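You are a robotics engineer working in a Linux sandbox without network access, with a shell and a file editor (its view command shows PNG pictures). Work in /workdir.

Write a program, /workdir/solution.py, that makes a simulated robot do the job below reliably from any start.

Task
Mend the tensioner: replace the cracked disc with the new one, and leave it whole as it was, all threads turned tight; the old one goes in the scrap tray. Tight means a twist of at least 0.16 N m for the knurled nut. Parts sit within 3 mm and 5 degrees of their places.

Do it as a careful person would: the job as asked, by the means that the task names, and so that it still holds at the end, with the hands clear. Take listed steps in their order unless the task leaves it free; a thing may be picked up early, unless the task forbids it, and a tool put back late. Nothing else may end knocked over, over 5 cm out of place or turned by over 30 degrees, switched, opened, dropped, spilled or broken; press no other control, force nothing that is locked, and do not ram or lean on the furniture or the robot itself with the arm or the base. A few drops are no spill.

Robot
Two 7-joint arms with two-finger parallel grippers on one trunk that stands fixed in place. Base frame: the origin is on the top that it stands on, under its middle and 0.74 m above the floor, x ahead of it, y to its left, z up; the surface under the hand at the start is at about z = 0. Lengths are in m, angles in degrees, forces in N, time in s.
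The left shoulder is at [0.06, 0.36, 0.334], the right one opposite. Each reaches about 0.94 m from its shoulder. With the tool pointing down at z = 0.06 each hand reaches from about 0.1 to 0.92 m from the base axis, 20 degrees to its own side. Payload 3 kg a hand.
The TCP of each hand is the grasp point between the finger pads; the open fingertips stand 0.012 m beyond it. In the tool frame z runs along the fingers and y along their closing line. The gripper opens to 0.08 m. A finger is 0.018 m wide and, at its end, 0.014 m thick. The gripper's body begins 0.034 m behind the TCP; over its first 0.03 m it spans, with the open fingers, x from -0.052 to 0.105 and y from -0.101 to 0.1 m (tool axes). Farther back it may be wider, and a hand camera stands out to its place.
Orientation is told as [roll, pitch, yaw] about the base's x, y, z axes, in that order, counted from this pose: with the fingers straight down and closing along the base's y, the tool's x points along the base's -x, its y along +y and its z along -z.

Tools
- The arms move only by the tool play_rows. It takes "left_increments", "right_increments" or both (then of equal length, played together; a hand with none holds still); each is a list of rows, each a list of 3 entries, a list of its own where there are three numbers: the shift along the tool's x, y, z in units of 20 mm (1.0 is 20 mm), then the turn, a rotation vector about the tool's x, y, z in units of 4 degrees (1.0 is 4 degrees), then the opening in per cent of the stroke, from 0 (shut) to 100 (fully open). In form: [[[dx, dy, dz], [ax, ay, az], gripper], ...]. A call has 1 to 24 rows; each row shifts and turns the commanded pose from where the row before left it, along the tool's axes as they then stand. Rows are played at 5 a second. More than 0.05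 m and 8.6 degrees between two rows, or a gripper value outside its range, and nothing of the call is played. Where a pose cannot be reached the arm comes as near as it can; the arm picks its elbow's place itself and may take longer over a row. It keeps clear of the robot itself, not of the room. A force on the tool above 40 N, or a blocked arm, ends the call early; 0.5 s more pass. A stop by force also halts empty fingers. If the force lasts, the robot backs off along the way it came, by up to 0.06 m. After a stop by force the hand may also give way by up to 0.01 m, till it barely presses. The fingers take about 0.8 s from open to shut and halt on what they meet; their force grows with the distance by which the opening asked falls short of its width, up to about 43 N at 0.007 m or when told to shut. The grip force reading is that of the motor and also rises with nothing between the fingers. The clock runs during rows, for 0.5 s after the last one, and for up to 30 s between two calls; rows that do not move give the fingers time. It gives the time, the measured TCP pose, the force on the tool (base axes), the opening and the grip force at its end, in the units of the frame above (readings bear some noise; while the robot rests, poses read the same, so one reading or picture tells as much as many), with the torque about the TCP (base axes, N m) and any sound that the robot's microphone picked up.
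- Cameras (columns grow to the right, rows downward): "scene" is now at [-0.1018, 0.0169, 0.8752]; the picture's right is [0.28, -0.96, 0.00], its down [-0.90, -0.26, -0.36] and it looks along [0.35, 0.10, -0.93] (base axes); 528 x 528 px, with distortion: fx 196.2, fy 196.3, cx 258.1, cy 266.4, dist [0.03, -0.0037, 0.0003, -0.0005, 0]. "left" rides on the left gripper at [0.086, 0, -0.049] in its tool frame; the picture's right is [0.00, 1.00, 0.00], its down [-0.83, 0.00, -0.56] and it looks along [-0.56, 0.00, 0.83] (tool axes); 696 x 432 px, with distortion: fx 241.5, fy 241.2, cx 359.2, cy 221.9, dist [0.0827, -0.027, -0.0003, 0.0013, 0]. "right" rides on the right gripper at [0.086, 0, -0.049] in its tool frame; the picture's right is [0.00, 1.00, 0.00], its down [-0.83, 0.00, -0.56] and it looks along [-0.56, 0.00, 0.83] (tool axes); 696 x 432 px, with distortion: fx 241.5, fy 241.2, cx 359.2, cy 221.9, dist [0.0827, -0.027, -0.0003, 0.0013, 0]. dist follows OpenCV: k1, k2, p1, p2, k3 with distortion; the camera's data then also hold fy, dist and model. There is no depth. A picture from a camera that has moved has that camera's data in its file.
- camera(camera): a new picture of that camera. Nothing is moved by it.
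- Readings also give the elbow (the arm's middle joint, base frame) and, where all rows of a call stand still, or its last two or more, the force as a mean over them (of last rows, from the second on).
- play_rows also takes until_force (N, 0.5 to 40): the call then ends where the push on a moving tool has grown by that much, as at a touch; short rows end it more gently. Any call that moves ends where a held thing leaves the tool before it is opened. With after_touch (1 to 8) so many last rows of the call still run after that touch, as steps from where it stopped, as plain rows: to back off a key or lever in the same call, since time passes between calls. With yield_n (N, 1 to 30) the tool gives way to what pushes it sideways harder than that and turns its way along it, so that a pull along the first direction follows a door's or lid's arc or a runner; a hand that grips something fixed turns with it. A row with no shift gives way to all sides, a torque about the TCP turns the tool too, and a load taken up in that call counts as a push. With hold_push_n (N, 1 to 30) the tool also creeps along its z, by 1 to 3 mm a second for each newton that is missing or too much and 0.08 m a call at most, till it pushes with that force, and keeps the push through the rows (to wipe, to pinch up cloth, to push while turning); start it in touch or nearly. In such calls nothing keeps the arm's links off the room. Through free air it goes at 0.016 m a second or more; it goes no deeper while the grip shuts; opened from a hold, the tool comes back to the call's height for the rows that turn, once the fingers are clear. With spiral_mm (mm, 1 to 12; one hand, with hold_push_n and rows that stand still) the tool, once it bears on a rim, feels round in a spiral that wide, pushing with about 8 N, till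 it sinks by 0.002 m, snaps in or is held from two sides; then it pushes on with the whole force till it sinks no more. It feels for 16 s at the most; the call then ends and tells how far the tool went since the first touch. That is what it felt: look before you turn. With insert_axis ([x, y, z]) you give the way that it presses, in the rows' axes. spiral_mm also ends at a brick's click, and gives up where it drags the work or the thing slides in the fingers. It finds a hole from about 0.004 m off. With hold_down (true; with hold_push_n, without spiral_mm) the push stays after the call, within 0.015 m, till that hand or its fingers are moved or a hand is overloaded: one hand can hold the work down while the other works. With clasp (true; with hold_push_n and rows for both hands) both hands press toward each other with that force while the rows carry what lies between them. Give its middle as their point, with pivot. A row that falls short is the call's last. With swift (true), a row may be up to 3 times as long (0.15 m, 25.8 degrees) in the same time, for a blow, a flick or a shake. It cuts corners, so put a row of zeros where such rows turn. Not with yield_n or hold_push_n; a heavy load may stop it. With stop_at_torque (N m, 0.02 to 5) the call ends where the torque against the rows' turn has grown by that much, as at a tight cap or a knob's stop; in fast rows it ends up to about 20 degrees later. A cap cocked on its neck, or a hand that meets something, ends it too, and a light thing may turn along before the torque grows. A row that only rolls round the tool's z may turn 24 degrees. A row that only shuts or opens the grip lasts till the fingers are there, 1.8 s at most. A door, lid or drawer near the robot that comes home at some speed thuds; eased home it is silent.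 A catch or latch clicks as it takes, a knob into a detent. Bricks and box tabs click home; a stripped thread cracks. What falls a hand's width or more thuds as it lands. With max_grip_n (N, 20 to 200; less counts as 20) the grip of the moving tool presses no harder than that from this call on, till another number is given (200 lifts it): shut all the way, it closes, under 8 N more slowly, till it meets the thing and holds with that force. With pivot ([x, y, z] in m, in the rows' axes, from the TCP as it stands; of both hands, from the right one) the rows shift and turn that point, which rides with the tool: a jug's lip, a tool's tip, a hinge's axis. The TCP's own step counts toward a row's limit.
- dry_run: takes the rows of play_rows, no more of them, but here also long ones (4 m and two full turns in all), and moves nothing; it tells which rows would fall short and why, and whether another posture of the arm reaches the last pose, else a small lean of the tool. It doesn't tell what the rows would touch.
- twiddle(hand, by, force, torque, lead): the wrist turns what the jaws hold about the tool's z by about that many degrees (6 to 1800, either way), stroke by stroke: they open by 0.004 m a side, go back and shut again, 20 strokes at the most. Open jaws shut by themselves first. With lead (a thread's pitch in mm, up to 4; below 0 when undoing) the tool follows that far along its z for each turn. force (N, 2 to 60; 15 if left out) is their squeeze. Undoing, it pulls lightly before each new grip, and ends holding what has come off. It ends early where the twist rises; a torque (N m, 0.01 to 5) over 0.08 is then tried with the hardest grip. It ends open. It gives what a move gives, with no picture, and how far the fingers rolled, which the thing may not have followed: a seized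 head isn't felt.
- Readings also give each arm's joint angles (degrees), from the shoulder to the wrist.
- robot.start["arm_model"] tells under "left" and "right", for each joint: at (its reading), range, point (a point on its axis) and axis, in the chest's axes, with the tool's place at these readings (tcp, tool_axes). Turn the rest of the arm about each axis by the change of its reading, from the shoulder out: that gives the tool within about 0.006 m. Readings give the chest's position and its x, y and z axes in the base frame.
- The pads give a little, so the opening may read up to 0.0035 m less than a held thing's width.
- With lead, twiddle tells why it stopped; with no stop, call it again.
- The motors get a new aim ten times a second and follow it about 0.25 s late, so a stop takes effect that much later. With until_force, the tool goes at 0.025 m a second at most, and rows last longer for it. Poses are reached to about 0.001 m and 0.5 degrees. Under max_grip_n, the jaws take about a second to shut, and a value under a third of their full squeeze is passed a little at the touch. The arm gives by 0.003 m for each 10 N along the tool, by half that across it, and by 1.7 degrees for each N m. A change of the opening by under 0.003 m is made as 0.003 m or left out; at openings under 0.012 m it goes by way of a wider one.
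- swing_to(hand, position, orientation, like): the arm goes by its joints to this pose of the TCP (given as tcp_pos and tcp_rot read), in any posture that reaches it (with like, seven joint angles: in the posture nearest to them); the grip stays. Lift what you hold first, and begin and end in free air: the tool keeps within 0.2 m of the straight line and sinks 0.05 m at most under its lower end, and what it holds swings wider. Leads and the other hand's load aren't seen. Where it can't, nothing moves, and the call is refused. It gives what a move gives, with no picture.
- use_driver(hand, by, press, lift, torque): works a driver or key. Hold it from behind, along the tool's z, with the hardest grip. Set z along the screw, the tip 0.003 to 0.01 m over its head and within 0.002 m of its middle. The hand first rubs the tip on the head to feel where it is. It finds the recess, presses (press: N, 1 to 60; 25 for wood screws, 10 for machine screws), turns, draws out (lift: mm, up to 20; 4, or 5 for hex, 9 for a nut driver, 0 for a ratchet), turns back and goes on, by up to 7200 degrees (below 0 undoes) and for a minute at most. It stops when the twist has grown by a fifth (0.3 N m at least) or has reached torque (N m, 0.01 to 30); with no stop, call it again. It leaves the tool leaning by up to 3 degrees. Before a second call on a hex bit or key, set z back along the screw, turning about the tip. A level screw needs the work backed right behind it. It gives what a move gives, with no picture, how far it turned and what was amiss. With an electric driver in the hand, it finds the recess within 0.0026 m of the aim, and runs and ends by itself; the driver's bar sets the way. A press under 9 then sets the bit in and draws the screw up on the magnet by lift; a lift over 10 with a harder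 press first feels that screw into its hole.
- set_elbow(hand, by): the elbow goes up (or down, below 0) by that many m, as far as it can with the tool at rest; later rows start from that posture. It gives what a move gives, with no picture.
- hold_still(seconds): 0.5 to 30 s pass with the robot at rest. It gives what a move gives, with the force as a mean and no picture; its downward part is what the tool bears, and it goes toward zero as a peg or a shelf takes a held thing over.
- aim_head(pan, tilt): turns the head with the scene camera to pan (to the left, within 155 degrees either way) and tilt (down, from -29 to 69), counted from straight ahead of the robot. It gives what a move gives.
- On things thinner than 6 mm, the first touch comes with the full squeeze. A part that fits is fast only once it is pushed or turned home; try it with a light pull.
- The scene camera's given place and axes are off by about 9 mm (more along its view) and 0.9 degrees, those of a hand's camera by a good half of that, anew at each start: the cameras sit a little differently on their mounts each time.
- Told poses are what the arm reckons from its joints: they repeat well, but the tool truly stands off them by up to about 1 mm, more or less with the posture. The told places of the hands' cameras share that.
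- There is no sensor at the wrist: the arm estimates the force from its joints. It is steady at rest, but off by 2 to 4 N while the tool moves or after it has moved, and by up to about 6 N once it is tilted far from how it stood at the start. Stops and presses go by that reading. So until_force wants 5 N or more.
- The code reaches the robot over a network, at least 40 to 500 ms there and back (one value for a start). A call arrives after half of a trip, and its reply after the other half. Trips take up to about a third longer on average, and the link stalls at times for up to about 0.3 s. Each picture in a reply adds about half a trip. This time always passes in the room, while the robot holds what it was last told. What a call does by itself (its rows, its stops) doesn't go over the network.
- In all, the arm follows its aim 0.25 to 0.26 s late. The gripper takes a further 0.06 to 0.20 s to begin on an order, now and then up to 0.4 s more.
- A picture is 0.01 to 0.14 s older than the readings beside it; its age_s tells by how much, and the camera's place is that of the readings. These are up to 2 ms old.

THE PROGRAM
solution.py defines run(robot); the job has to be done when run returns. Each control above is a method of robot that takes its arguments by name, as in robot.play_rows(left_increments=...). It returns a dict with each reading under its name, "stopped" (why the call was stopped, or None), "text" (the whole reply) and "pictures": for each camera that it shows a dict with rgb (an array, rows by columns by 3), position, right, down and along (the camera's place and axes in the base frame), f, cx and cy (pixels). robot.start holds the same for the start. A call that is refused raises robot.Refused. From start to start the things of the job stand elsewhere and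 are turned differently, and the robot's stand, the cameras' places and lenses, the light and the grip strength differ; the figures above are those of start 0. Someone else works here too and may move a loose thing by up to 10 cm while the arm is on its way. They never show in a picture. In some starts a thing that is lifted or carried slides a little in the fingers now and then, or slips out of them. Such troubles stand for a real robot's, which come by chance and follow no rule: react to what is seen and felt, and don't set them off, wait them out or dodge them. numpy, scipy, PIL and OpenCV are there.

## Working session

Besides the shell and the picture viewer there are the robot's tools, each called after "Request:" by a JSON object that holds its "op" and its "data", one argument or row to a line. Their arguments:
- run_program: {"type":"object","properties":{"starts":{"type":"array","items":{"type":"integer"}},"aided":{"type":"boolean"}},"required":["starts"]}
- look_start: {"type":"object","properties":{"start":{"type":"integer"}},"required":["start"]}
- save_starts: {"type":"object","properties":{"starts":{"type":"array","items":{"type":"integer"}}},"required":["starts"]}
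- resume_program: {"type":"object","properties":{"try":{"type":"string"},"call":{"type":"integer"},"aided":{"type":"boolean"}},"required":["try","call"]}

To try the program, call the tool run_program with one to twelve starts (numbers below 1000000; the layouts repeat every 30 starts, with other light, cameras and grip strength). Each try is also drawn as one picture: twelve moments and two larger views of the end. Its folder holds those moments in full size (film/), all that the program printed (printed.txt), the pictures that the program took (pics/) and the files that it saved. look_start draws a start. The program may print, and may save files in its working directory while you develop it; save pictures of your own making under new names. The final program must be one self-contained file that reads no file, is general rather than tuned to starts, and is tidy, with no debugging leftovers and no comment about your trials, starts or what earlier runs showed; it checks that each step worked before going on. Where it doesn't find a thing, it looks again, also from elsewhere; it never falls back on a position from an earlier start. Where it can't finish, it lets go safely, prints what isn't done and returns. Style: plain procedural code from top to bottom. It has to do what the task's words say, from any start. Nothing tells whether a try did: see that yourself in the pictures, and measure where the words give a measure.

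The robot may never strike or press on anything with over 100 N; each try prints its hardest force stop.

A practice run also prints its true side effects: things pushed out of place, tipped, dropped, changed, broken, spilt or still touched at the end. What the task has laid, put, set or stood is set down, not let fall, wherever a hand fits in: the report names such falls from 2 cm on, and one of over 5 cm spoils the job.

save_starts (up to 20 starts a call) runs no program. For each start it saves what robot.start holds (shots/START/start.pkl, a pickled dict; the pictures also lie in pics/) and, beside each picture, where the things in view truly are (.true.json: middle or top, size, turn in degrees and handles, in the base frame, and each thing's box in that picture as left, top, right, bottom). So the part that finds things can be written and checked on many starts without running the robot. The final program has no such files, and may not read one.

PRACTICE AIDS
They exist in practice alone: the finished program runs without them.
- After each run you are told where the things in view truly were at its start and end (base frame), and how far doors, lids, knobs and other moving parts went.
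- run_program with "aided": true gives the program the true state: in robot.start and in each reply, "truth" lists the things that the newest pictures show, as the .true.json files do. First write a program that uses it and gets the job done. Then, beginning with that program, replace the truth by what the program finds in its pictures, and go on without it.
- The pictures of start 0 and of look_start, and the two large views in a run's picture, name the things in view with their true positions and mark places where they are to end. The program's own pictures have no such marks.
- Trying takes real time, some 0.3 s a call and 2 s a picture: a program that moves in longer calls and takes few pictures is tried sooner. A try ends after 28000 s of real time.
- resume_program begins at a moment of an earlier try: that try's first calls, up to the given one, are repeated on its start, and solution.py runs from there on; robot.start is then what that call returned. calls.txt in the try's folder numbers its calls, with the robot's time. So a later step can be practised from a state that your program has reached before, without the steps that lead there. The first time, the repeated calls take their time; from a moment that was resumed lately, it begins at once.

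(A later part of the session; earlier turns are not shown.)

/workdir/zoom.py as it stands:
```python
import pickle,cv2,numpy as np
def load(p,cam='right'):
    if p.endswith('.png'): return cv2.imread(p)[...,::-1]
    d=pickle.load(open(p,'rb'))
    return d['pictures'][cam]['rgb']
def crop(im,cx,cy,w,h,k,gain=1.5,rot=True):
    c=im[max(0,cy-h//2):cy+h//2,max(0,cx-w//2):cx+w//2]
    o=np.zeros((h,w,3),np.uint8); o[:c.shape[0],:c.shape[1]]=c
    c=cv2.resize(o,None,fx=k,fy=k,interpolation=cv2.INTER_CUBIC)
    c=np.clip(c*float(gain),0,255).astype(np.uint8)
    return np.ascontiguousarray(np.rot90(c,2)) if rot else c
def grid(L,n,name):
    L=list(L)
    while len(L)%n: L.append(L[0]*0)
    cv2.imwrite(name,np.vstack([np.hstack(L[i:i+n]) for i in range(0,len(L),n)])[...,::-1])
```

View /workdir/tmp/a.png

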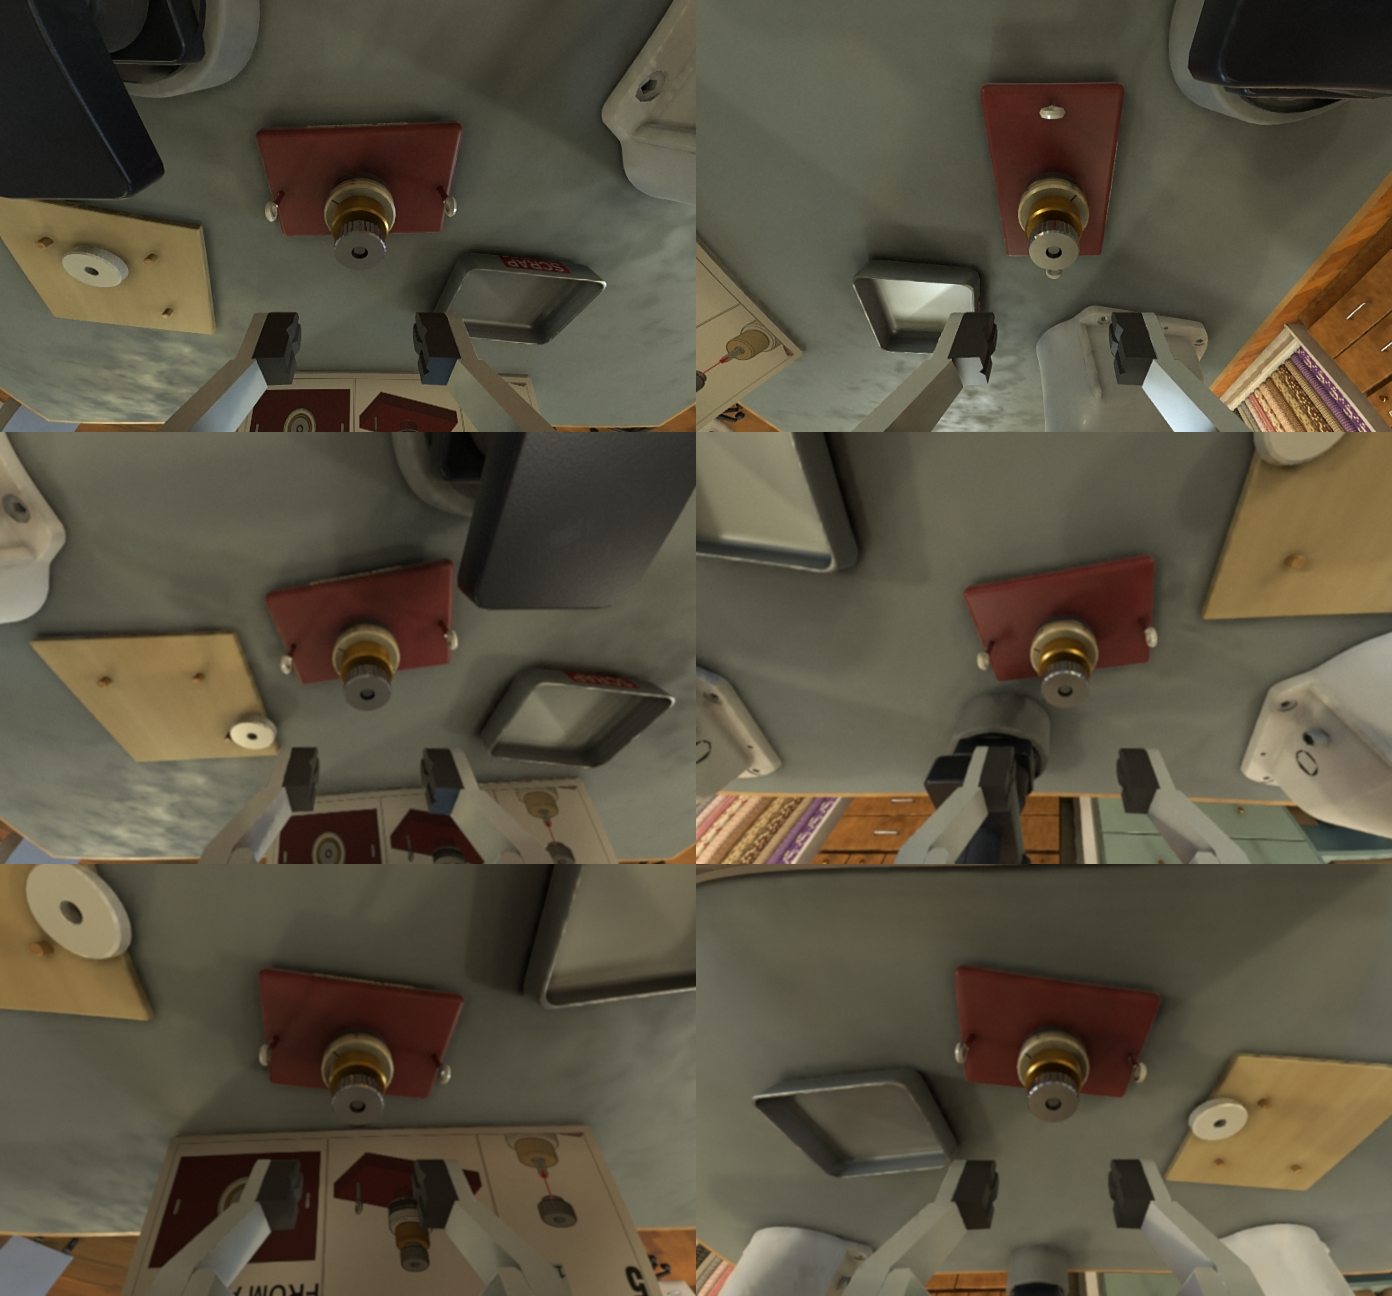

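View /workdir/runs/008_start10/film.png

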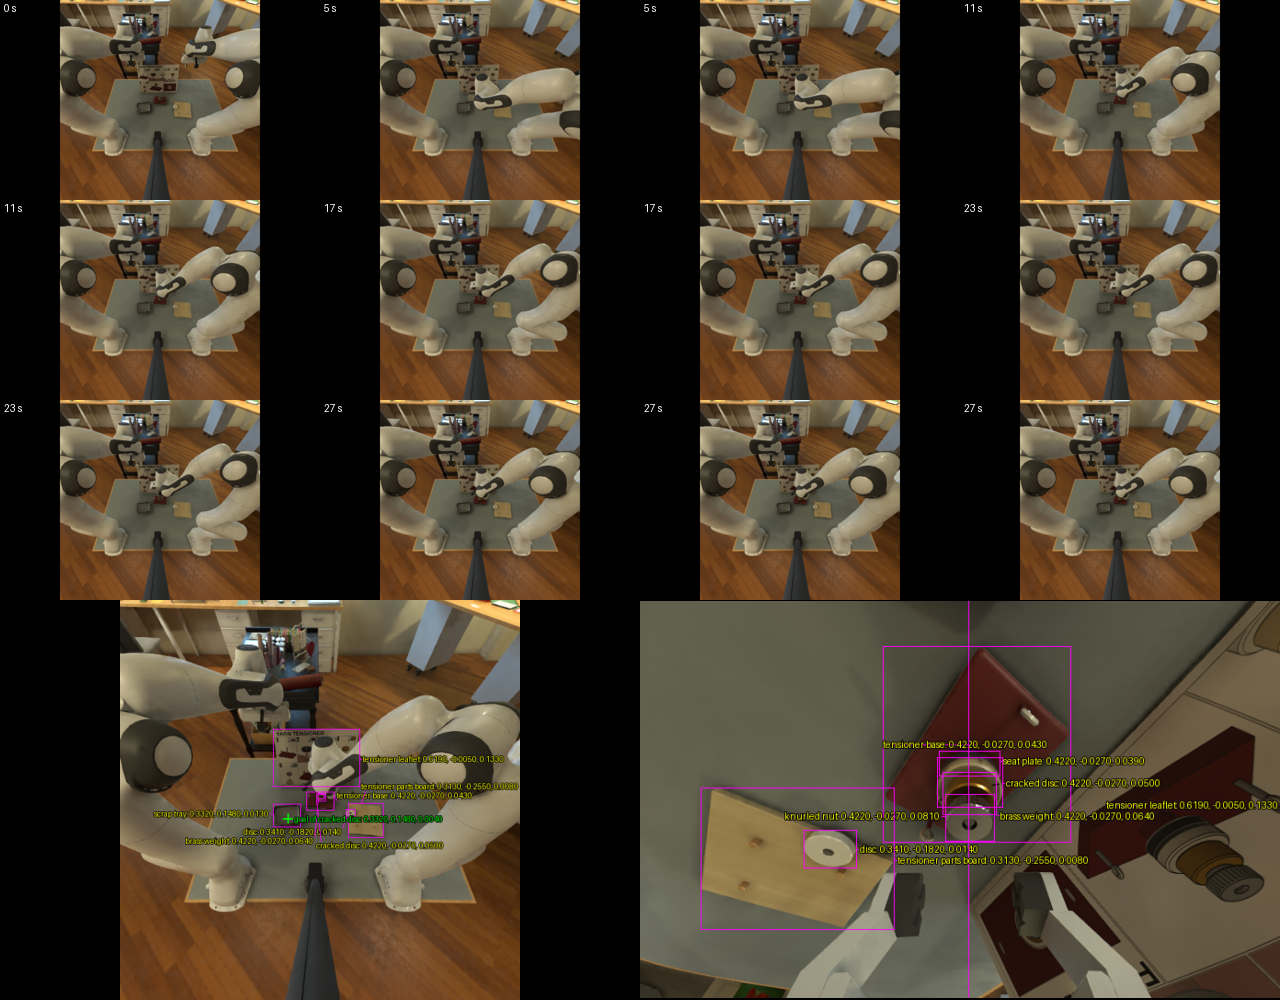

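```bash
cd /workdir; cat > lib1.py <<'EOF'
import math, pickle, time
import numpy as np, cv2
from scipy.spatial.transform import Rotation as Rot

DOWN = np.diag([-1.0, 1.0, -1.0])
class A: pass
arm = A()

def rmat(rpy):
    return Rot.from_euler('xyz', rpy, degrees=True).as_matrix() @ DOWN

def rd(k):
    return arm.r[arm.hand + '_' + k]

def sync():
    arm.p = np.array(rd('tcp_pos'), float)
    e = rd('tcp_rot')
    arm.e = np.array([e[0], e[1], arm.e[2] + (e[2] - arm.e[2] + 180) % 360 - 180])

def init(robot, hand, g=100):
    arm.robot, arm.hand, arm.r, arm.g, arm.e, arm.t0 = robot, hand, robot.start, g, np.zeros(3), time.time()
    sync()

def truth():
    return {x['name']: x for x in arm.r['truth']}

def log(tag):
    r = arm.r
    T = truth() if 'truth' in r else {}
    ts = ' '.join('%s%s/%d/%d' % (k[:3], [round(1000 * c) for c in v['centre']], v['yaw'], v['tilt']) for k, v in T.items() if k in arm.watch)
    ex = [l for l in r['text'].split('\n') if not l.startswith(('left_', 'right_', 'left j', 'right j', 'chest', 'head', 'clock'))]
    print('%s t%.0f/%.0f' % (tag, r['clock'], time.time() - arm.t0), np.round(np.array(rd('tcp_pos')) * 1000, 1), rd('tcp_rot'), 'F', rd('force'), 'Tz', rd('torque')[2], 'w', rd('width'), rd('grasp_force'), ts, ex or '')
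arm.watch = ()

def play(rows, **kw):
    arm.r = arm.robot.play_rows(**{arm.hand + '_increments': rows}, **kw)
    return arm.r['stopped'] or 'out of reach' in arm.r['text']

def go(p=None, e=None, g=None, step=0.04, turn=8.0, **kw):
    p = arm.p if p is None else np.array(p, float)
    e = arm.e if e is None else np.array(e, float)
    if g is not None: arm.g = g
    n = max(1, math.ceil(np.linalg.norm(p - arm.p) / step - 1e-6), math.ceil(np.linalg.norm(e - arm.e) / turn - 1e-6))
    rows = []
    for i in range(n):
        R0, R1 = rmat(arm.e + (e - arm.e) * i / n), rmat(arm.e + (e - arm.e) * (i + 1) / n)
        rows.append([(R0.T @ (p - arm.p) / n / 0.02).tolist(), (Rot.from_matrix(R0.T @ R1).as_rotvec(degrees=True) / 4).tolist(), float(arm.g)])
    e0 = arm.e
    for i in range(0, n, 24):
        if play(rows[i:i + 24], **kw):
            arm.e = (e0 + e) / 2
            sync()
            return False
    arm.p, arm.e = p, e
    if 'hold_push_n' in kw: sync()
    return True

def gap(w):
    return w / 0.08 * 100

def snap(name, cam=None):
    r = arm.robot.camera(camera=cam or arm.hand)
    r['reading'] = {k: v for k, v in arm.r.items() if k != 'pictures'}
    r['hand'] = arm.hand
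    pickle.dump(r, open(name + '.pkl', 'wb'))
    if 'truth' in r: arm.r['truth'] = r['truth']
    return r

def at(xy, z):
    return [xy[0], xy[1], z]

def cen(name):
    return np.array(truth()[name]['centre'])
EOF
cat lib1.py > solution.py; cat >> solution.py <<'EOF'

def run(robot):
    init(robot, 'right')
    arm.watch = ('tensioner base', 'knurled nut')
    b = cen('tensioner base'); d = cen('disc'); tray = cen('scrap tray')
    go(at(arm.p, 0.34)); go([0.33, arm.p[1], 0.34]); go(at(b, 0.14), [0, 0, 0], gap(0.044)); snap('n0')
    go(e=[0, 0, -60], turn=24, swift=True)
    z = 0.087
    go(at(b, z), step=0.02); log('down')
    for i in range(11):
        go(g=gap(0.024)); log('grip')
        z = min(z + 1.25e-3 * 240 / 360, 0.0955)
        go(at(b, z), [0, 0, 180], turn=24, swift=True); log('turned')
        if i == 10: break
        go(g=gap(0.036))
        go(e=[0, 0, -60], turn=24, swift=True)
    go(at(b, z + 0.003), until_force=6); log('pull')
    go(at(b, 0.13), step=0.01); log('up')
    go(e=[0, 0, 0], turn=24, swift=True); snap('n1'); log('up')
    pn = b[:2] + [-0.11, -0.06]; pw = b[:2] + [-0.11, -0.14]
    go(at(pn, 0.13)); go(at(pn, 0.025)); go(at(pn, 0.011), until_force=5); log('park')
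    go(g=gap(0.045)); go(at(pn, 0.06)); snap('n2'); log('parked'); go(at(pn, 0.13))
    arm.watch = ('tensioner base', 'brass weight')
    go(at(b, 0.13), g=gap(0.05)); snap('w0'); go(at(b, 0.070), step=0.02); snap('w1'); go(g=gap(0.028)); log('grip w')
    go(at(b, 0.12), step=0.01); snap('w2'); log('lift w')
    go(at(pw, 0.12)); go(at(pw, 0.025)); go(at(pw, 0.011), until_force=5); log('park')
    go(g=gap(0.05)); go(at(pw, 0.06)); snap('w3'); log('parked'); go(at(pw, 0.13))
    arm.watch = ('tensioner base', 'cracked disc', 'seat plate')
    go(at(b, 0.13), g=gap(0.062)); snap('c0'); go(at(b, 0.059), step=0.02); snap('c1'); go(g=gap(0.040)); log('grip c')
    go(at(b, 0.12), step=0.01); snap('c2'); log('lift c')
    go(at(tray, 0.12)); snap('c3'); go(at(tray, 0.03)); go(at(tray, 0.012), until_force=5); log('tray')
    go(g=gap(0.06)); go(at(tray, 0.12)); snap('c4'); log('scrapped')
    go(at(b, 0.13)); snap('p0')
    arm.watch = ('tensioner base', 'disc')
    go(at(d, 0.13)); go(at(d, 0.08)); snap('d0'); d = cen('disc'); go(at(d, 0.08), [0, 0, 60], turn=24, swift=True);  snap('d1')
    go(at(d, 0.022), step=0.02); snap('d2'); go(g=gap(0.040)); log('grip d')
    go(at(d, 0.12)); go(at(b, 0.12), [0, 0, 0]); snap('d3'); log('over')
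    go(at(b, 0.105)); snap('d4'); log('over')
EOF
```

```text
(no output)
```

Request:
{"op": "run_program", "data": {
  "starts": [0],
  "aided": true
}}

```text
start 0: the program ran to its end; ended at 145 s after 102 calls; force stops 0; side effects: tensioner disc is still touched; picture: runs/009_start0/film.png
truly, at the start (base frame, m): tensioner base middle [0.3, 0.111, 0.043], turned -74.0 degrees; seat plate middle [0.3, 0.111, 0.039], turned -74.0 degrees; disc middle [0.394, -0.078, 0.014], turned -79.0 degrees; brass weight middle [0.3, 0.111, 0.064], turned -74.0 degrees; knurled nut middle [0.3, 0.111, 0.081], turned -74.0 degrees; cracked disc middle [0.3, 0.111, 0.05], turned -74.0 degrees; scrap tin top [0.312, 0.303, 0.004], turned -61.0 degrees; tensioner leaflet middle [0.605, 0.013, 0.133], turned -84.0 degrees; scrap tray middle [0.312, 0.303, 0.013], turned -61.0 degrees; tensioner parts board middle [0.353, -0.104, 0.008], turned -71.0 degrees
truly, at the end (base frame, m): tensioner base middle [0.3, 0.111, 0.043], turned -73.0 degrees; seat plate middle [0.3, 0.111, 0.04], turned -88.0 degrees; disc middle [0.3, 0.111, 0.097], turned -138.0 degrees; brass weight middle [0.19, -0.028, 0.008], turned -78.0 degrees; knurled nut middle [0.19, 0.05, 0.008], turned 165.0 degrees; cracked disc middle [0.312, 0.303, 0.01], turned -94.0 degrees; scrap tin top [0.312, 0.303, 0.004], turned -61.0 degrees; scrap tray middle [0.312, 0.303, 0.013], turned -61.0 degrees; tensioner parts board middle [0.353, -0.104, 0.008], turned -71.0 degrees; tensioner leaflet middle [0.605, 0.013, 0.133], turned -84.0 degrees
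300, 111, 43]/-73/0 knu[190, 50, 8]/165/0 ["stopped in row 1 (right hand): the force on the tool changed by as much as was asked; the commanded pose now lies on the row's line, as far along as the tool got"]
parked t101/346 [189.4  50.8  60.5] [0.1, 0.1, 0.2] F [-1.9, -2.0, 1.3] Tz -0.07 w 0.0449 0.0 ten[300, 111, 43]/-73/0 knu[190, 50, 8]/165/0 
grip w t107/357 [299.7 111.3  69.8] [0.1, 0.1, 0.2] F [-0.4, 0.1, -0.2] Tz 0.1 w 0.0333 27.8 ten[300, 111, 43]/-73/0 bra[300, 111, 68]/-79/2 
lift w t109/362 [299.9 110.8 120.3] [0.1, 0.1, 0.2] F [-2.0, -1.1, -0.7] Tz -0.04 w 0.0333 28.6 ten[300, 111, 43]/-73/0 bra[300, 111, 119]/-79/2 
park t114/370 [189.8 -29.1  12.4] [0.0, 0.1, 0.2] F [-2.8, -1.0, 1.3] Tz -0.03 w 0.0333 28.6 ten[300, 111, 43]/-73/0 bra[189, -29, 11]/-79/2 ["stopped in row 1 (right hand): the force on the tool changed by as much as was asked; the commanded pose now lies on the row's line, as far along as the tool got"]
parked t116/375 [189.4 -29.5  60.1] [0.1, 0.0, 0.3] F [-2.4, -1.3, 0.2] Tz 0.05 w 0.0503 0.1 ten[300, 111, 43]/-73/0 bra[190, -28, 8]/-78/0 
grip c t122/387 [300.3 111.1  58.8] [0.0, 0.0, 0.3] F [-2.3, 0.0, 1.5] Tz -0.01 w 0.0452 25.6 ten[300, 111, 43]/-73/0 sea[300, 111, 40]/-88/0 cra[300, 111, 51]/-90/0 
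lift c t124/393 [299.9 110.6 119.9] [0.0, 0.1, 0.2] F [-1.6, -1.0, -0.8] Tz 0.0 w 0.0452 25.3 ten[300, 111, 43]/-73/0 sea[300, 111, 40]/-88/0 cra[300, 111, 112]/-90/0 
tray t129/403 [312.5 303.2  17.9] [0.0, 0.1, 0.2] F [-1.3, -1.5, 0.7] Tz -0.13 w 0.045 24.8 ten[300, 111, 43]/-73/0 sea[300, 111, 40]/-88/0 cra[312, 303, 10]/-94/0 ["stopped in row 1 (right hand): the force on the tool changed by as much as was asked; the commanded pose now lies on the row's line, as far along as the tool got"]
scrapped t131/408 [312.4 302.6 111.6] [0.0, 0.1, 0.2] F [-1.3, -1.0, -0.4] Tz 0.11 w 0.0601 0.0 ten[300, 111, 43]/-73/0 sea[300, 111, 40]/-88/0 cra[312, 303, 10]/-94/0 ['right hand out of reach, approached as far as the arm can: row 3 (row 3: the arm would meet the other arm; short by 0.009 m and 0.0 degrees)']
grip d t140/421 [392.4 -78.5  21.6] [-0.1, 0.1, 59.8] F [-0.3, -1.7, -0.3] Tz -0.04 w 0.0442 24.5 ten[300, 111, 43]/-73/0 dis[393, -78, 14]/-78/0 
over t144/430 [299.1 111.1 120. ] [0.0, -0.2, -0.3] F [-0.5, -1.8, 0.5] Tz 0.04 w 0.0442 24.8 ten[300, 111, 43]/-73/0 dis[300, 111, 112]/-138/0 
over t145/432 [299.4 111.5 104.7] [-0.1, -0.2, -0.3] F [-1.8, -1.7, 0.6] Tz 0.06 w 0.0442 25.3 ten[300, 111, 43]/-73/0 dis[300, 111, 97]/-138/0
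```

```bash
cd /workdir; d=$(ls -dt runs/* | head -1); echo $d; cut -c1-230 $d/printed.txt; tail -1 $d/calls.txt
```

```text
runs/009_start0
down t8/8 [300.  110.8  86.5] [-0.1, 0.1, -60.0] F [-0.1, -0.3, 0.5] Tz -0.08 w 0.0439 0.0 ten[300, 111, 43]/-74/0 knu[300, 111, 81]/-74/0 
grip t10/18 [299.7 110.7  86.2] [0.0, 0.0, -59.9] F [-0.3, -0.3, -0.3] Tz -0.13 w 0.0269 17.4 ten[300, 111, 43]/-74/0 knu[300, 111, 81]/-74/0 
turned t14/41 [299.7 110.7  89.1] [0.1, 0.1, -180.0] F [-1.6, -2.7, 2.7] Tz -0.03 w 0.027 17.9 ten[300, 111, 43]/-73/0 knu[300, 111, 82]/102/0 
grip t19/48 [299.8 110.8  87.7] [-0.2, 0.1, -59.9] F [-0.7, 0.1, 0.8] Tz 0.13 w 0.027 17.0 ten[300, 111, 43]/-73/0 knu[300, 111, 82]/102/0 
turned t22/70 [299.6 110.8  88.6] [0.1, 0.1, 179.9] F [-1.8, -1.0, -0.7] Tz 0.19 w 0.0269 20.6 ten[300, 111, 43]/-73/0 knu[300, 111, 82]/-17/0 
grip t27/79 [299.7 110.9  88.8] [-0.2, 0.1, -59.9] F [-0.6, -2.2, 0.2] Tz 0.08 w 0.0269 16.9 ten[300, 111, 43]/-73/0 knu[300, 111, 82]/-17/0 
turned t29/94 [299.9 110.9  89.5] [0.1, 0.1, -179.9] F [-0.6, -1.8, 0.0] Tz -0.02 w 0.0269 16.8 ten[300, 111, 43]/-73/0 knu[300, 111, 83]/-136/0 
grip t34/107 [299.7 111.   89.7] [-0.1, 0.2, -60.2] F [-2.3, -2.3, 0.9] Tz 0.08 w 0.0269 17.0 ten[300, 111, 43]/-73/0 knu[300, 111, 83]/-136/0 
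turned t37/124 [299.9 110.7  90.8] [0.0, 0.1, -179.9] F [-0.7, 0.6, 0.4] Tz 0.04 w 0.0268 16.6 ten[300, 111, 43]/-73/0 knu[300, 111, 84]/104/0 
grip t41/133 [299.6 110.9  90.6] [-0.1, 0.2, -59.8] F [-2.2, -2.2, 1.1] Tz -0.05 w 0.0269 17.1 ten[300, 111, 43]/-73/0 knu[300, 111, 84]/105/0 
turned t45/148 [299.9 110.6  91.4] [0.1, 0.0, -179.9] F [-1.2, 0.3, 0.1] Tz 0.0 w 0.0268 17.1 ten[300, 111, 43]/-73/0 knu[300, 111, 85]/-15/0 
grip t50/159 [299.7 111.   92.6] [0.2, -0.1, -60.2] F [-1.6, -2.8, 3.2] Tz -0.11 w 0.0269 17.0 ten[300, 111, 43]/-73/0 knu[300, 111, 85]/-15/0 
turned t53/174 [300.1 110.9  93.4] [0.0, 0.1, -179.9] F [-1.3, -0.7, 2.3] Tz 0.03 w 0.0268 17.0 ten[300, 111, 43]/-73/0 knu[300, 111, 86]/-135/0 
grip t58/184 [299.8 110.8  93. ] [0.0, 0.3, -59.8] F [-2.7, -1.7, 0.8] Tz 0.03 w 0.0269 17.4 ten[300, 111, 43]/-73/0 knu[300, 111, 86]/-135/0 
turned t60/203 [299.6 110.7  93.9] [0.0, 0.0, -179.9] F [-1.1, -0.7, 1.5] Tz -0.05 w 0.0268 17.8 ten[300, 111, 43]/-73/0 knu[300, 111, 87]/105/0 
grip t65/213 [299.4 111.   94. ] [-0.1, -0.2, -60.0] F [-2.1, 0.2, 0.5] Tz 0.06 w 0.0269 17.0 ten[300, 111, 43]/-73/0 knu[300, 111, 87]/105/0 
turned t68/230 [300.  110.8  94.9] [-0.1, -0.1, -180.0] F [-0.5, -1.1, 1.8] Tz 0.02 w 0.0269 17.3 ten[300, 111, 43]/-73/0 knu[300, 111, 87]/-15/0 
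grip t73/239 [299.6 110.9  95.1] [0.0, 0.2, -60.0] F [-1.4, -1.0, -0.9] Tz 0.02 w 0.0269 17.2 ten[300, 111, 43]/-73/0 knu[300, 111, 87]/-15/0 
turned t75/255 [299.7 110.8  95.7] [0.0, 0.0, -179.8] F [-0.7, -2.8, 0.6] Tz 0.02 w 0.0268 17.7 ten[300, 111, 43]/-73/0 knu[300, 111, 88]/-135/0 
grip t80/265 [299.6 111.2  95.9] [0.1, 0.0, -60.2] F [0.2, -1.0, 0.1] Tz -0.04 w 0.0269 17.2 ten[300, 111, 43]/-73/0 knu[300, 111, 88]/-135/0 
turned t83/289 [300.3 110.6  96.5] [0.1, -0.3, -179.8] F [-0.2, -2.0, 0.0] Tz 0.15 w 0.0268 17.1 ten[300, 111, 43]/-73/0 knu[300, 111, 89]/105/0 
grip t87/299 [300.  111.4  96.9] [0.0, 0.2, -60.0] F [-0.9, -1.4, 1.5] Tz 0.02 w 0.0268 17.2 ten[300, 111, 43]/-73/0 knu[300, 111, 88]/105/0 
turned t90/317 [299.5 111.2  97.1] [0.1, -0.1, -179.6] F [-1.7, -1.3, 2.0] Tz -0.11 w 0.0268 17.5 ten[300, 111, 43]/-73/0 knu[300, 111, 88]/-15/0 
pull t91/322 [299.5 111.   99.5] [0.1, -0.1, -179.9] F [-1.1, -1.4, 0.9] Tz -0.04 w 0.0268 17.2 ten[300, 111, 43]/-73/0 knu[300, 111, 91]/-15/0 
up t92/326 [299.8 111.  131.5] [0.1, -0.2, -179.9] F [-3.1, -1.0, -0.6] Tz -0.07 w 0.0268 17.1 ten[300, 111, 43]/-73/0 knu[300, 111, 123]/-15/0 
up t95/334 [299.7 111.1 131.8] [0.1, 0.1, 0.2] F [-1.2, -1.0, 0.1] Tz 0.1 w 0.0268 17.3 ten[300, 111, 43]/-73/0 knu[300, 111, 123]/165/0 
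park t99/343 [190.   50.5  16.2] [0.1, 0.1, 0.2] F [-1.3, -1.0, 0.1] Tz -0.1 w 0.0268 17.3 ten[300, 111, 43]/-73/0 knu[190, 50, 8]/165/0 ["stopped in row 1 (right hand): the force on the tool changed by as much as was asked; the c
parked t101/346 [189.4  50.8  60.5] [0.1, 0.1, 0.2] F [-1.9, -2.0, 1.3] Tz -0.07 w 0.0449 0.0 ten[300, 111, 43]/-73/0 knu[190, 50, 8]/165/0 
grip w t107/357 [299.7 111.3  69.8] [0.1, 0.1, 0.2] F [-0.4, 0.1, -0.2] Tz 0.1 w 0.0333 27.8 ten[300, 111, 43]/-73/0 bra[300, 111, 68]/-79/2 
lift w t109/362 [299.9 110.8 120.3] [0.1, 0.1, 0.2] F [-2.0, -1.1, -0.7] Tz -0.04 w 0.0333 28.6 ten[300, 111, 43]/-73/0 bra[300, 111, 119]/-79/2 
park t114/370 [189.8 -29.1  12.4] [0.0, 0.1, 0.2] F [-2.8, -1.0, 1.3] Tz -0.03 w 0.0333 28.6 ten[300, 111, 43]/-73/0 bra[189, -29, 11]/-79/2 ["stopped in row 1 (right hand): the force on the tool changed by as much as was asked; t
parked t116/375 [189.4 -29.5  60.1] [0.1, 0.0, 0.3] F [-2.4, -1.3, 0.2] Tz 0.05 w 0.0503 0.1 ten[300, 111, 43]/-73/0 bra[190, -28, 8]/-78/0 
grip c t122/387 [300.3 111.1  58.8] [0.0, 0.0, 0.3] F [-2.3, 0.0, 1.5] Tz -0.01 w 0.0452 25.6 ten[300, 111, 43]/-73/0 sea[300, 111, 40]/-88/0 cra[300, 111, 51]/-90/0 
lift c t124/393 [299.9 110.6 119.9] [0.0, 0.1, 0.2] F [-1.6, -1.0, -0.8] Tz 0.0 w 0.0452 25.3 ten[300, 111, 43]/-73/0 sea[300, 111, 40]/-88/0 cra[300, 111, 112]/-90/0 
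tray t129/403 [312.5 303.2  17.9] [0.0, 0.1, 0.2] F [-1.3, -1.5, 0.7] Tz -0.13 w 0.045 24.8 ten[300, 111, 43]/-73/0 sea[300, 111, 40]/-88/0 cra[312, 303, 10]/-94/0 ["stopped in row 1 (right hand): the force on the tool changed by 
scrapped t131/408 [312.4 302.6 111.6] [0.0, 0.1, 0.2] F [-1.3, -1.0, -0.4] Tz 0.11 w 0.0601 0.0 ten[300, 111, 43]/-73/0 sea[300, 111, 40]/-88/0 cra[312, 303, 10]/-94/0 ['right hand out of reach, approached as far as the arm can: r
grip d t140/421 [392.4 -78.5  21.6] [-0.1, 0.1, 59.8] F [-0.3, -1.7, -0.3] Tz -0.04 w 0.0442 24.5 ten[300, 111, 43]/-73/0 dis[393, -78, 14]/-78/0 
over t144/430 [299.1 111.1 120. ] [0.0, -0.2, -0.3] F [-0.5, -1.8, 0.5] Tz 0.04 w 0.0442 24.8 ten[300, 111, 43]/-73/0 dis[300, 111, 112]/-138/0 
over t145/432 [299.4 111.5 104.7] [-0.1, -0.2, -0.3] F [-1.8, -1.7, 0.6] Tz 0.06 w 0.0442 25.3 ten[300, 111, 43]/-73/0 dis[300, 111, 97]/-138/0 
102 144.9 s camera
```

```bash
cd /workdir; python3 -c "
from zoom import *
p='runs/009_start0/'
grid([crop(load(p+n+'.pkl'),365,300,170,200,2.5,1.8) for n in ['n1','w0','w1','w2','c0','c1','c2','p0','d2','d3','d4','n2']],4,'tmp/a.png')
"
```

```text
(no output)
```

View /workdir/tmp/a.png

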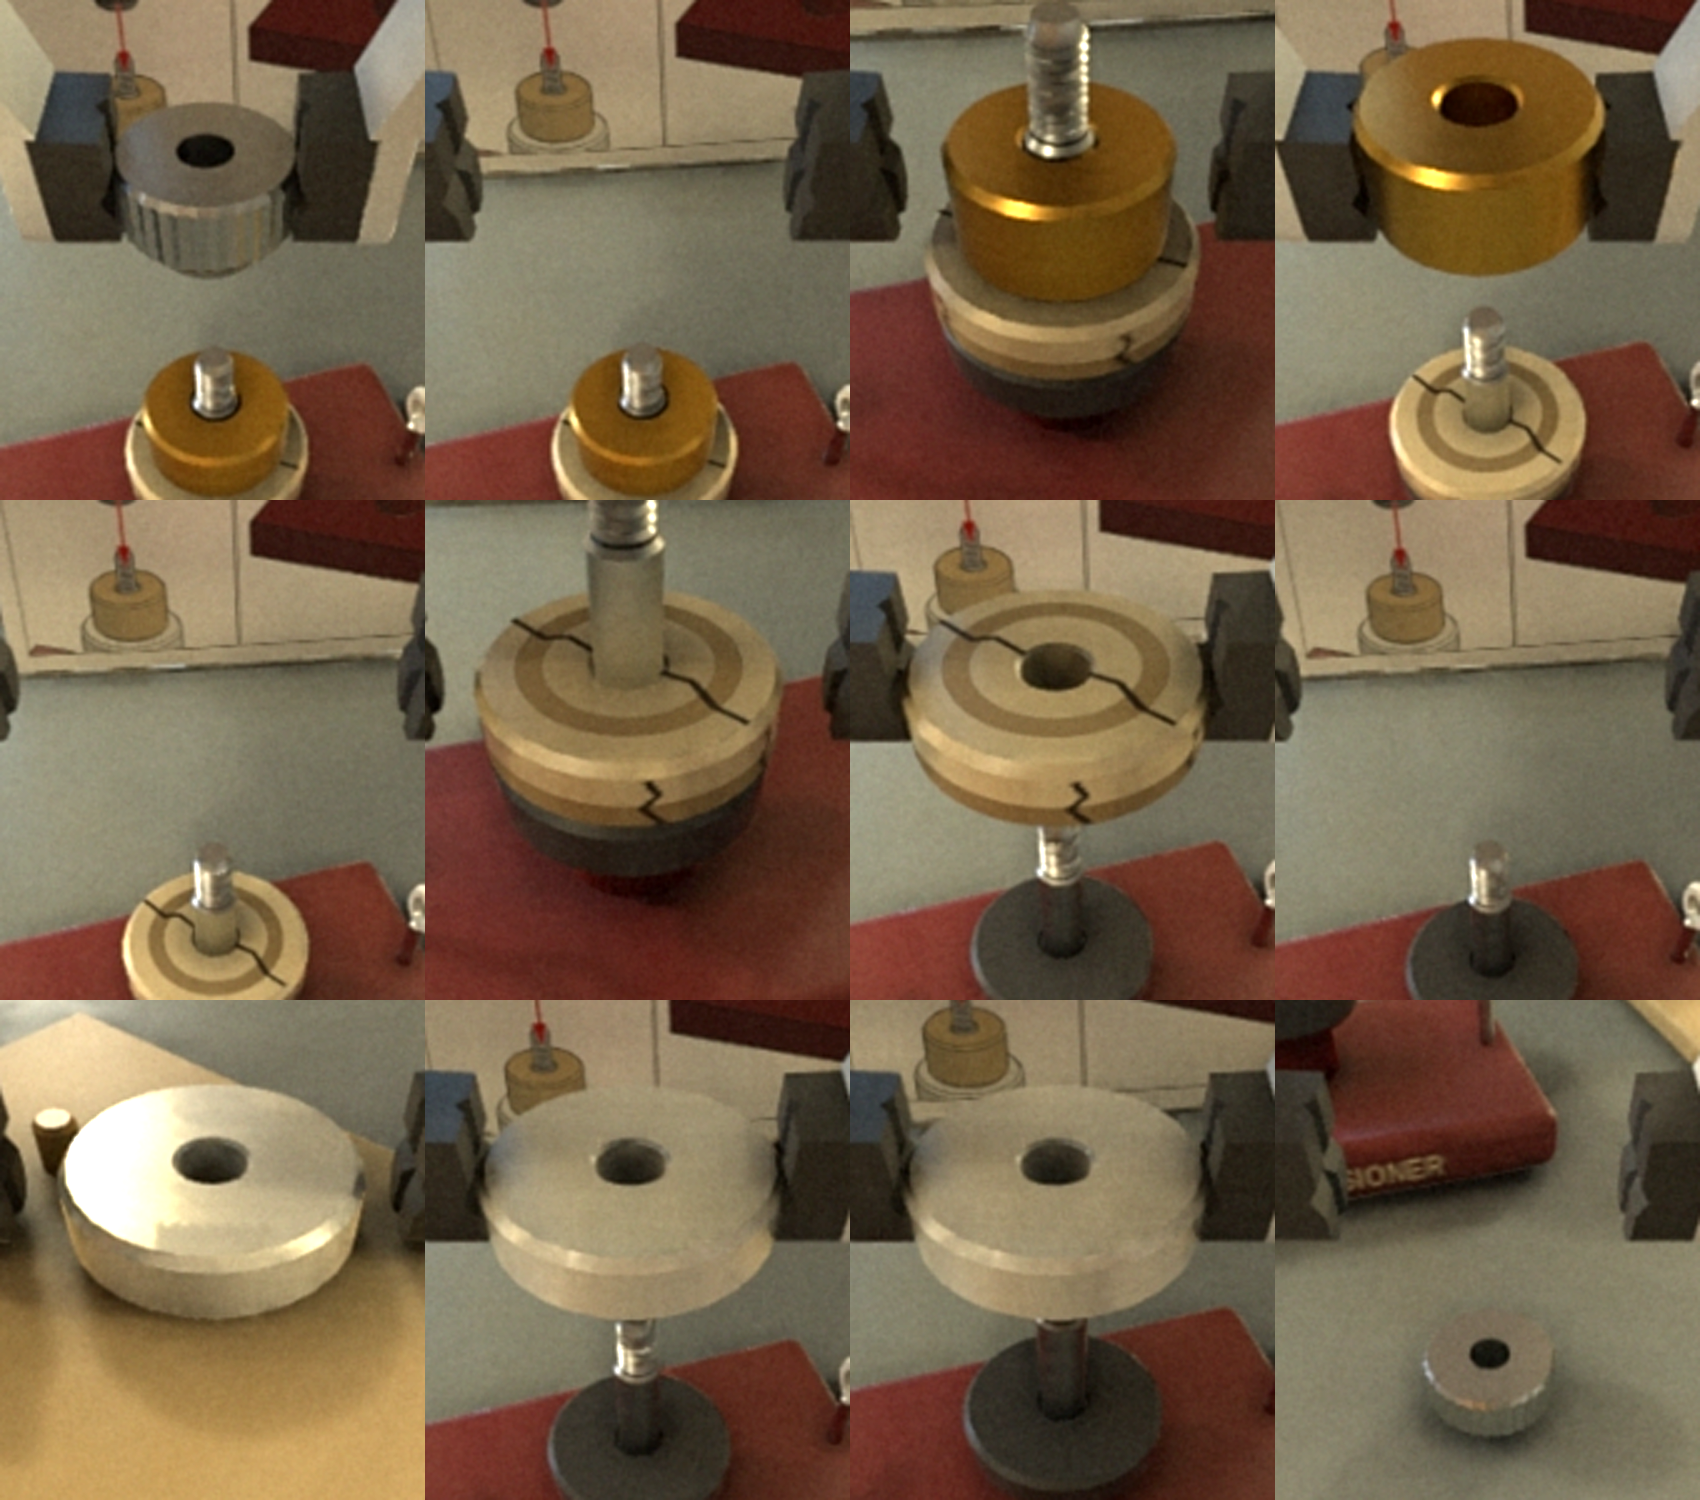

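```bash
cd /workdir; cat lib1.py > solution.py; cat >> solution.py <<'EOF'

def run(robot):
    init(robot, 'right', gap(0.040))
    arm.watch = ('tensioner base', 'disc')
    b = np.array([0.3, 0.111])
    go(at(b, 0.105), [0, 0, 0])
    for off in [(0.001, 0), (0, 0.0015), (-0.002, 0), (0, -0.003)]:
        go(at(b + off, 0.104))
        ok = go(at(b + off, 0.072), until_force=6); log('ins %s' % (off,))
        if not ok and off[1] < -0.002:
            play([[[0, 0, 0], [0, 0, 0], arm.g]] * 2, hold_push_n=6, spiral_mm=5); sync(); log('spiral')
        go(at(arm.p, 0.104), step=0.02)
    go(at(b, 0.104)); go(at(b, 0.055), until_force=6); log('seat')
    go(g=gap(0.058)); go(at(b, 0.13)); snap('d5'); log('done')
    arm.watch = ('tensioner base', 'brass weight')
    pw = np.array([0.19, -0.028]); pn = np.array([0.19, 0.05])
    go(at(pw, 0.13)); go(at(pw, 0.06), g=gap(0.05)); snap('w4'); go(at(pw, 0.0165), step=0.02); go(g=gap(0.030)); log('grip')
    go(at(pw, 0.12)); go(at(b, 0.12)); snap('w5'); go(at(b, 0.108)); go(at(b, 0.063), until_force=6); log('seat')
    go(g=gap(0.048)); go(at(b, 0.13)); snap('w6'); log('done')
    arm.watch = ('tensioner base', 'knurled nut')
    go(at(pn, 0.13)); go(at(pn, 0.06), g=gap(0.044)); snap('n4'); go(at(pn, 0.0145), step=0.02); go(g=gap(0.024)); log('grip')
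    go(at(pn, 0.125)); go(at(b, 0.125), [0, 0, 180], turn=24, swift=True); snap('n5'); go(at(b, 0.108)); log('over')
EOF
```

```text
(no output)
```

Request:
{"op": "resume_program", "data": {
  "try": "runs/009_start0",
  "call": 101,
  "aided": true
}}

```text
start 0: the program ran to its end; ended at 196 s after 41 calls; force stops 0; side effects: tensioner nut is still touched; picture: runs/010_start0/film.png
truly, at the start (base frame, m): tensioner base middle [0.3, 0.111, 0.043], turned -74.0 degrees; seat plate middle [0.3, 0.111, 0.039], turned -74.0 degrees; disc middle [0.394, -0.078, 0.014], turned -79.0 degrees; brass weight middle [0.3, 0.111, 0.064], turned -74.0 degrees; knurled nut middle [0.3, 0.111, 0.081], turned -74.0 degrees; cracked disc middle [0.3, 0.111, 0.05], turned -74.0 degrees; scrap tin top [0.312, 0.303, 0.004], turned -61.0 degrees; tensioner leaflet middle [0.605, 0.013, 0.133], turned -84.0 degrees; scrap tray middle [0.312, 0.303, 0.013], turned -61.0 degrees; tensioner parts board middle [0.353, -0.104, 0.008], turned -71.0 degrees
truly, at the end (base frame, m): tensioner base middle [0.3, 0.111, 0.043], turned -73.0 degrees; seat plate middle [0.3, 0.111, 0.039], turned -88.0 degrees; disc middle [0.3, 0.111, 0.05], turned -135.0 degrees; brass weight middle [0.3, 0.111, 0.064], turned -76.0 degrees; knurled nut middle [0.3, 0.11, 0.102], turned -15.0 degrees; cracked disc middle [0.312, 0.303, 0.01], turned -94.0 degrees; scrap tin top [0.312, 0.303, 0.004], turned -61.0 degrees; scrap tray middle [0.312, 0.303, 0.013], turned -61.0 degrees; tensioner parts board middle [0.353, -0.104, 0.008], turned -71.0 degrees; tensioner leaflet middle [0.605, 0.013, 0.133], turned -84.0 degrees
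 line, as far along as the tool got"]
ins (0, 0.0015) t152/15 [299.5 111.8  71.5] [0.4, 0.0, 0.2] F [-1.7, -1.1, 0.1] Tz -0.06 w 0.0439 23.8 ten[300, 111, 43]/-73/0 dis[300, 112, 64]/-136/2 
ins (-0.002, 0) t155/23 [298.4 110.9  86. ] [0.4, 0.0, 0.2] F [0.5, -1.3, 1.3] Tz -0.03 w 0.0439 24.7 ten[300, 111, 43]/-73/0 dis[299, 111, 78]/-136/1 ["stopped in row 1 (right hand): the force on the tool changed by as much as was asked; the commanded pose now lies on the row's line, as far along as the tool got"]
ins (0, -0.003) t158/31 [300.  107.8  99.7] [0.3, 0.0, 0.2] F [-0.9, -2.2, 1.7] Tz 0.19 w 0.0439 24.1 ten[300, 111, 43]/-73/0 dis[301, 108, 92]/-136/2 ["stopped in row 1 (right hand): the force on the tool changed by as much as was asked; the commanded pose now lies on the row's line, as far along as the tool got"]
spiral t165/51 [299.8 111.2  58. ] [-0.2, -0.1, 0.3] F [-1.1, -0.2, -0.4] Tz 0.0 w 0.0439 24.0 ten[300, 111, 43]/-73/0 dis[300, 111, 51]/-136/1 ['the right tool went since the first touch: [-0.0004, 0.0032, -0.0416]', 'stopped in row 2 (right hand): it sank and bears again, or is held from two sides; the commanded pose is now the measured one']
seat t170/63 [299.8 111.   58. ] [-0.2, -0.1, 0.3] F [-1.3, -1.2, 1.5] Tz 0.19 w 0.0439 24.3 ten[300, 111, 43]/-73/0 dis[300, 111, 51]/-136/1 ["stopped in row 2 (right hand): the force on the tool changed by as much as was asked; the commanded pose now lies on the row's line, as far along as the tool got"]
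done t172/67 [299.7 110.1 130. ] [-0.1, -0.1, 0.3] F [-1.0, -0.8, 0.2] Tz -0.12 w 0.058 0.1 ten[300, 111, 43]/-73/0 dis[300, 111, 51]/-136/0 
grip t178/75 [190.1 -27.5  15.3] [-0.1, -0.2, 0.2] F [-1.4, -0.6, 0.2] Tz -0.06 w 0.0331 17.0 ten[300, 111, 43]/-73/0 bra[190, -28, 8]/-78/0 
seat t184/92 [300.4 111.2  71.1] [-0.1, -0.2, 0.2] F [-2.1, -1.1, -1.0] Tz 0.15 w 0.0329 16.4 ten[300, 111, 43]/-73/0 bra[300, 111, 64]/-76/0 ["stopped in row 2 (right hand): the force on the tool changed by as much as was asked; the commanded pose now lies on the row's line, as far along as the tool got"]
done t186/97 [300.3 110.4 130.1] [0.0, -0.2, 0.2] F [-0.9, -1.1, -0.2] Tz -0.06 w 0.0478 0.1 ten[300, 111, 43]/-73/0 bra[300, 111, 64]/-76/0 
grip t191/104 [189.4  49.6  15.3] [-0.1, -0.2, 0.2] F [-1.2, -1.1, 0.5] Tz -0.03 w 0.0268 17.6 ten[300, 111, 43]/-73/0 knu[190, 49, 9]/165/0 
over t196/115 [300.1 110.5 108.1] [-0.1, 0.0, 179.8] F [-1.2, 0.4, 0.8] Tz 0.12 w 0.0268 17.9 ten[300, 111, 43]/-73/0 knu[300, 110, 102]/-15/0
```

```bash
cd /workdir; d=$(ls -dt runs/* | head -1); echo $d; cut -c1-330 $d/printed.txt | head -7; tail -1 $d/calls.txt
```

```text
runs/010_start0
ins (0.001, 0) t148/7 [300.9 111.   86.1] [0.3, 0.0, 0.2] F [-0.1, -1.1, -0.4] Tz 0.07 w 0.0439 24.1 ten[300, 111, 43]/-73/0 dis[301, 111, 78]/-136/2 ["stopped in row 1 (right hand): the force on the tool changed by as much as was asked; the commanded pose now lies on the row's line, as far along as the tool got"]
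ins (0, 0.0015) t152/15 [299.5 111.8  71.5] [0.4, 0.0, 0.2] F [-1.7, -1.1, 0.1] Tz -0.06 w 0.0439 23.8 ten[300, 111, 43]/-73/0 dis[300, 112, 64]/-136/2 
ins (-0.002, 0) t155/23 [298.4 110.9  86. ] [0.4, 0.0, 0.2] F [0.5, -1.3, 1.3] Tz -0.03 w 0.0439 24.7 ten[300, 111, 43]/-73/0 dis[299, 111, 78]/-136/1 ["stopped in row 1 (right hand): the force on the tool changed by as much as was asked; the commanded pose now lies on the row's line, as far along as the tool got"]
ins (0, -0.003) t158/31 [300.  107.8  99.7] [0.3, 0.0, 0.2] F [-0.9, -2.2, 1.7] Tz 0.19 w 0.0439 24.1 ten[300, 111, 43]/-73/0 dis[301, 108, 92]/-136/2 ["stopped in row 1 (right hand): the force on the tool changed by as much as was asked; the commanded pose now lies on the row's line, as far along as the tool got"]
spiral t165/51 [299.8 111.2  58. ] [-0.2, -0.1, 0.3] F [-1.1, -0.2, -0.4] Tz 0.0 w 0.0439 24.0 ten[300, 111, 43]/-73/0 dis[300, 111, 51]/-136/1 ['the right tool went since the first touch: [-0.0004, 0.0032, -0.0416]', 'stopped in row 2 (right hand): it sank and bears again, or is held from two sides; the commanded pose is now th
seat t170/63 [299.8 111.   58. ] [-0.2, -0.1, 0.3] F [-1.3, -1.2, 1.5] Tz 0.19 w 0.0439 24.3 ten[300, 111, 43]/-73/0 dis[300, 111, 51]/-136/1 ["stopped in row 2 (right hand): the force on the tool changed by as much as was asked; the commanded pose now lies on the row's line, as far along as the tool got"]
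done t172/67 [299.7 110.1 130. ] [-0.1, -0.1, 0.3] F [-1.0, -0.8, 0.2] Tz -0.12 w 0.058 0.1 ten[300, 111, 43]/-73/0 dis[300, 111, 51]/-136/0 
142 195.6 s play_rows
```

```bash
cd /workdir; python3 - <<'EOF'
s=open('lib1.py').read()
s=s.replace("ex or '')","[e[:110] for e in ex] or '')")
open('lib1.py','w').write(s)
EOF
cat lib1.py > solution.py; cat >> solution.py <<'EOF'

def run(robot):
    init(robot, 'right', gap(0.024))
    arm.e[2] = 180 + (arm.e[2] - 180 + 180) % 360 - 180
    arm.watch = ('tensioner base', 'knurled nut')
    b = np.array([0.3, 0.111])
    go(at(b, 0.105), [0, 0, 180])
    go(at(b, 0.090), until_force=5); log('touch')
    z = arm.p[2] - 0.001
    for i in range(9):
        if i: go(g=gap(0.024))
        z -= 1.25e-3 * 240 / 360
        go(at(b, z), [0, 0, -60], turn=24, swift=True); log('turned')
        go(g=gap(0.036))
        go(e=[0, 0, 180], turn=24, swift=True)
    go(g=gap(0.024)); log('grip')
    z -= 1.25e-3 * 240 / 360
    go(at(b, z), [0, 0, -60], turn=12, swift=True, stop_at_torque=0.12); log('turned')
    go(g=gap(0.036))
    go(at(b, z), [0, 0, 180], turn=24, swift=True); log('back')
EOF
```

```text
(no output)
```

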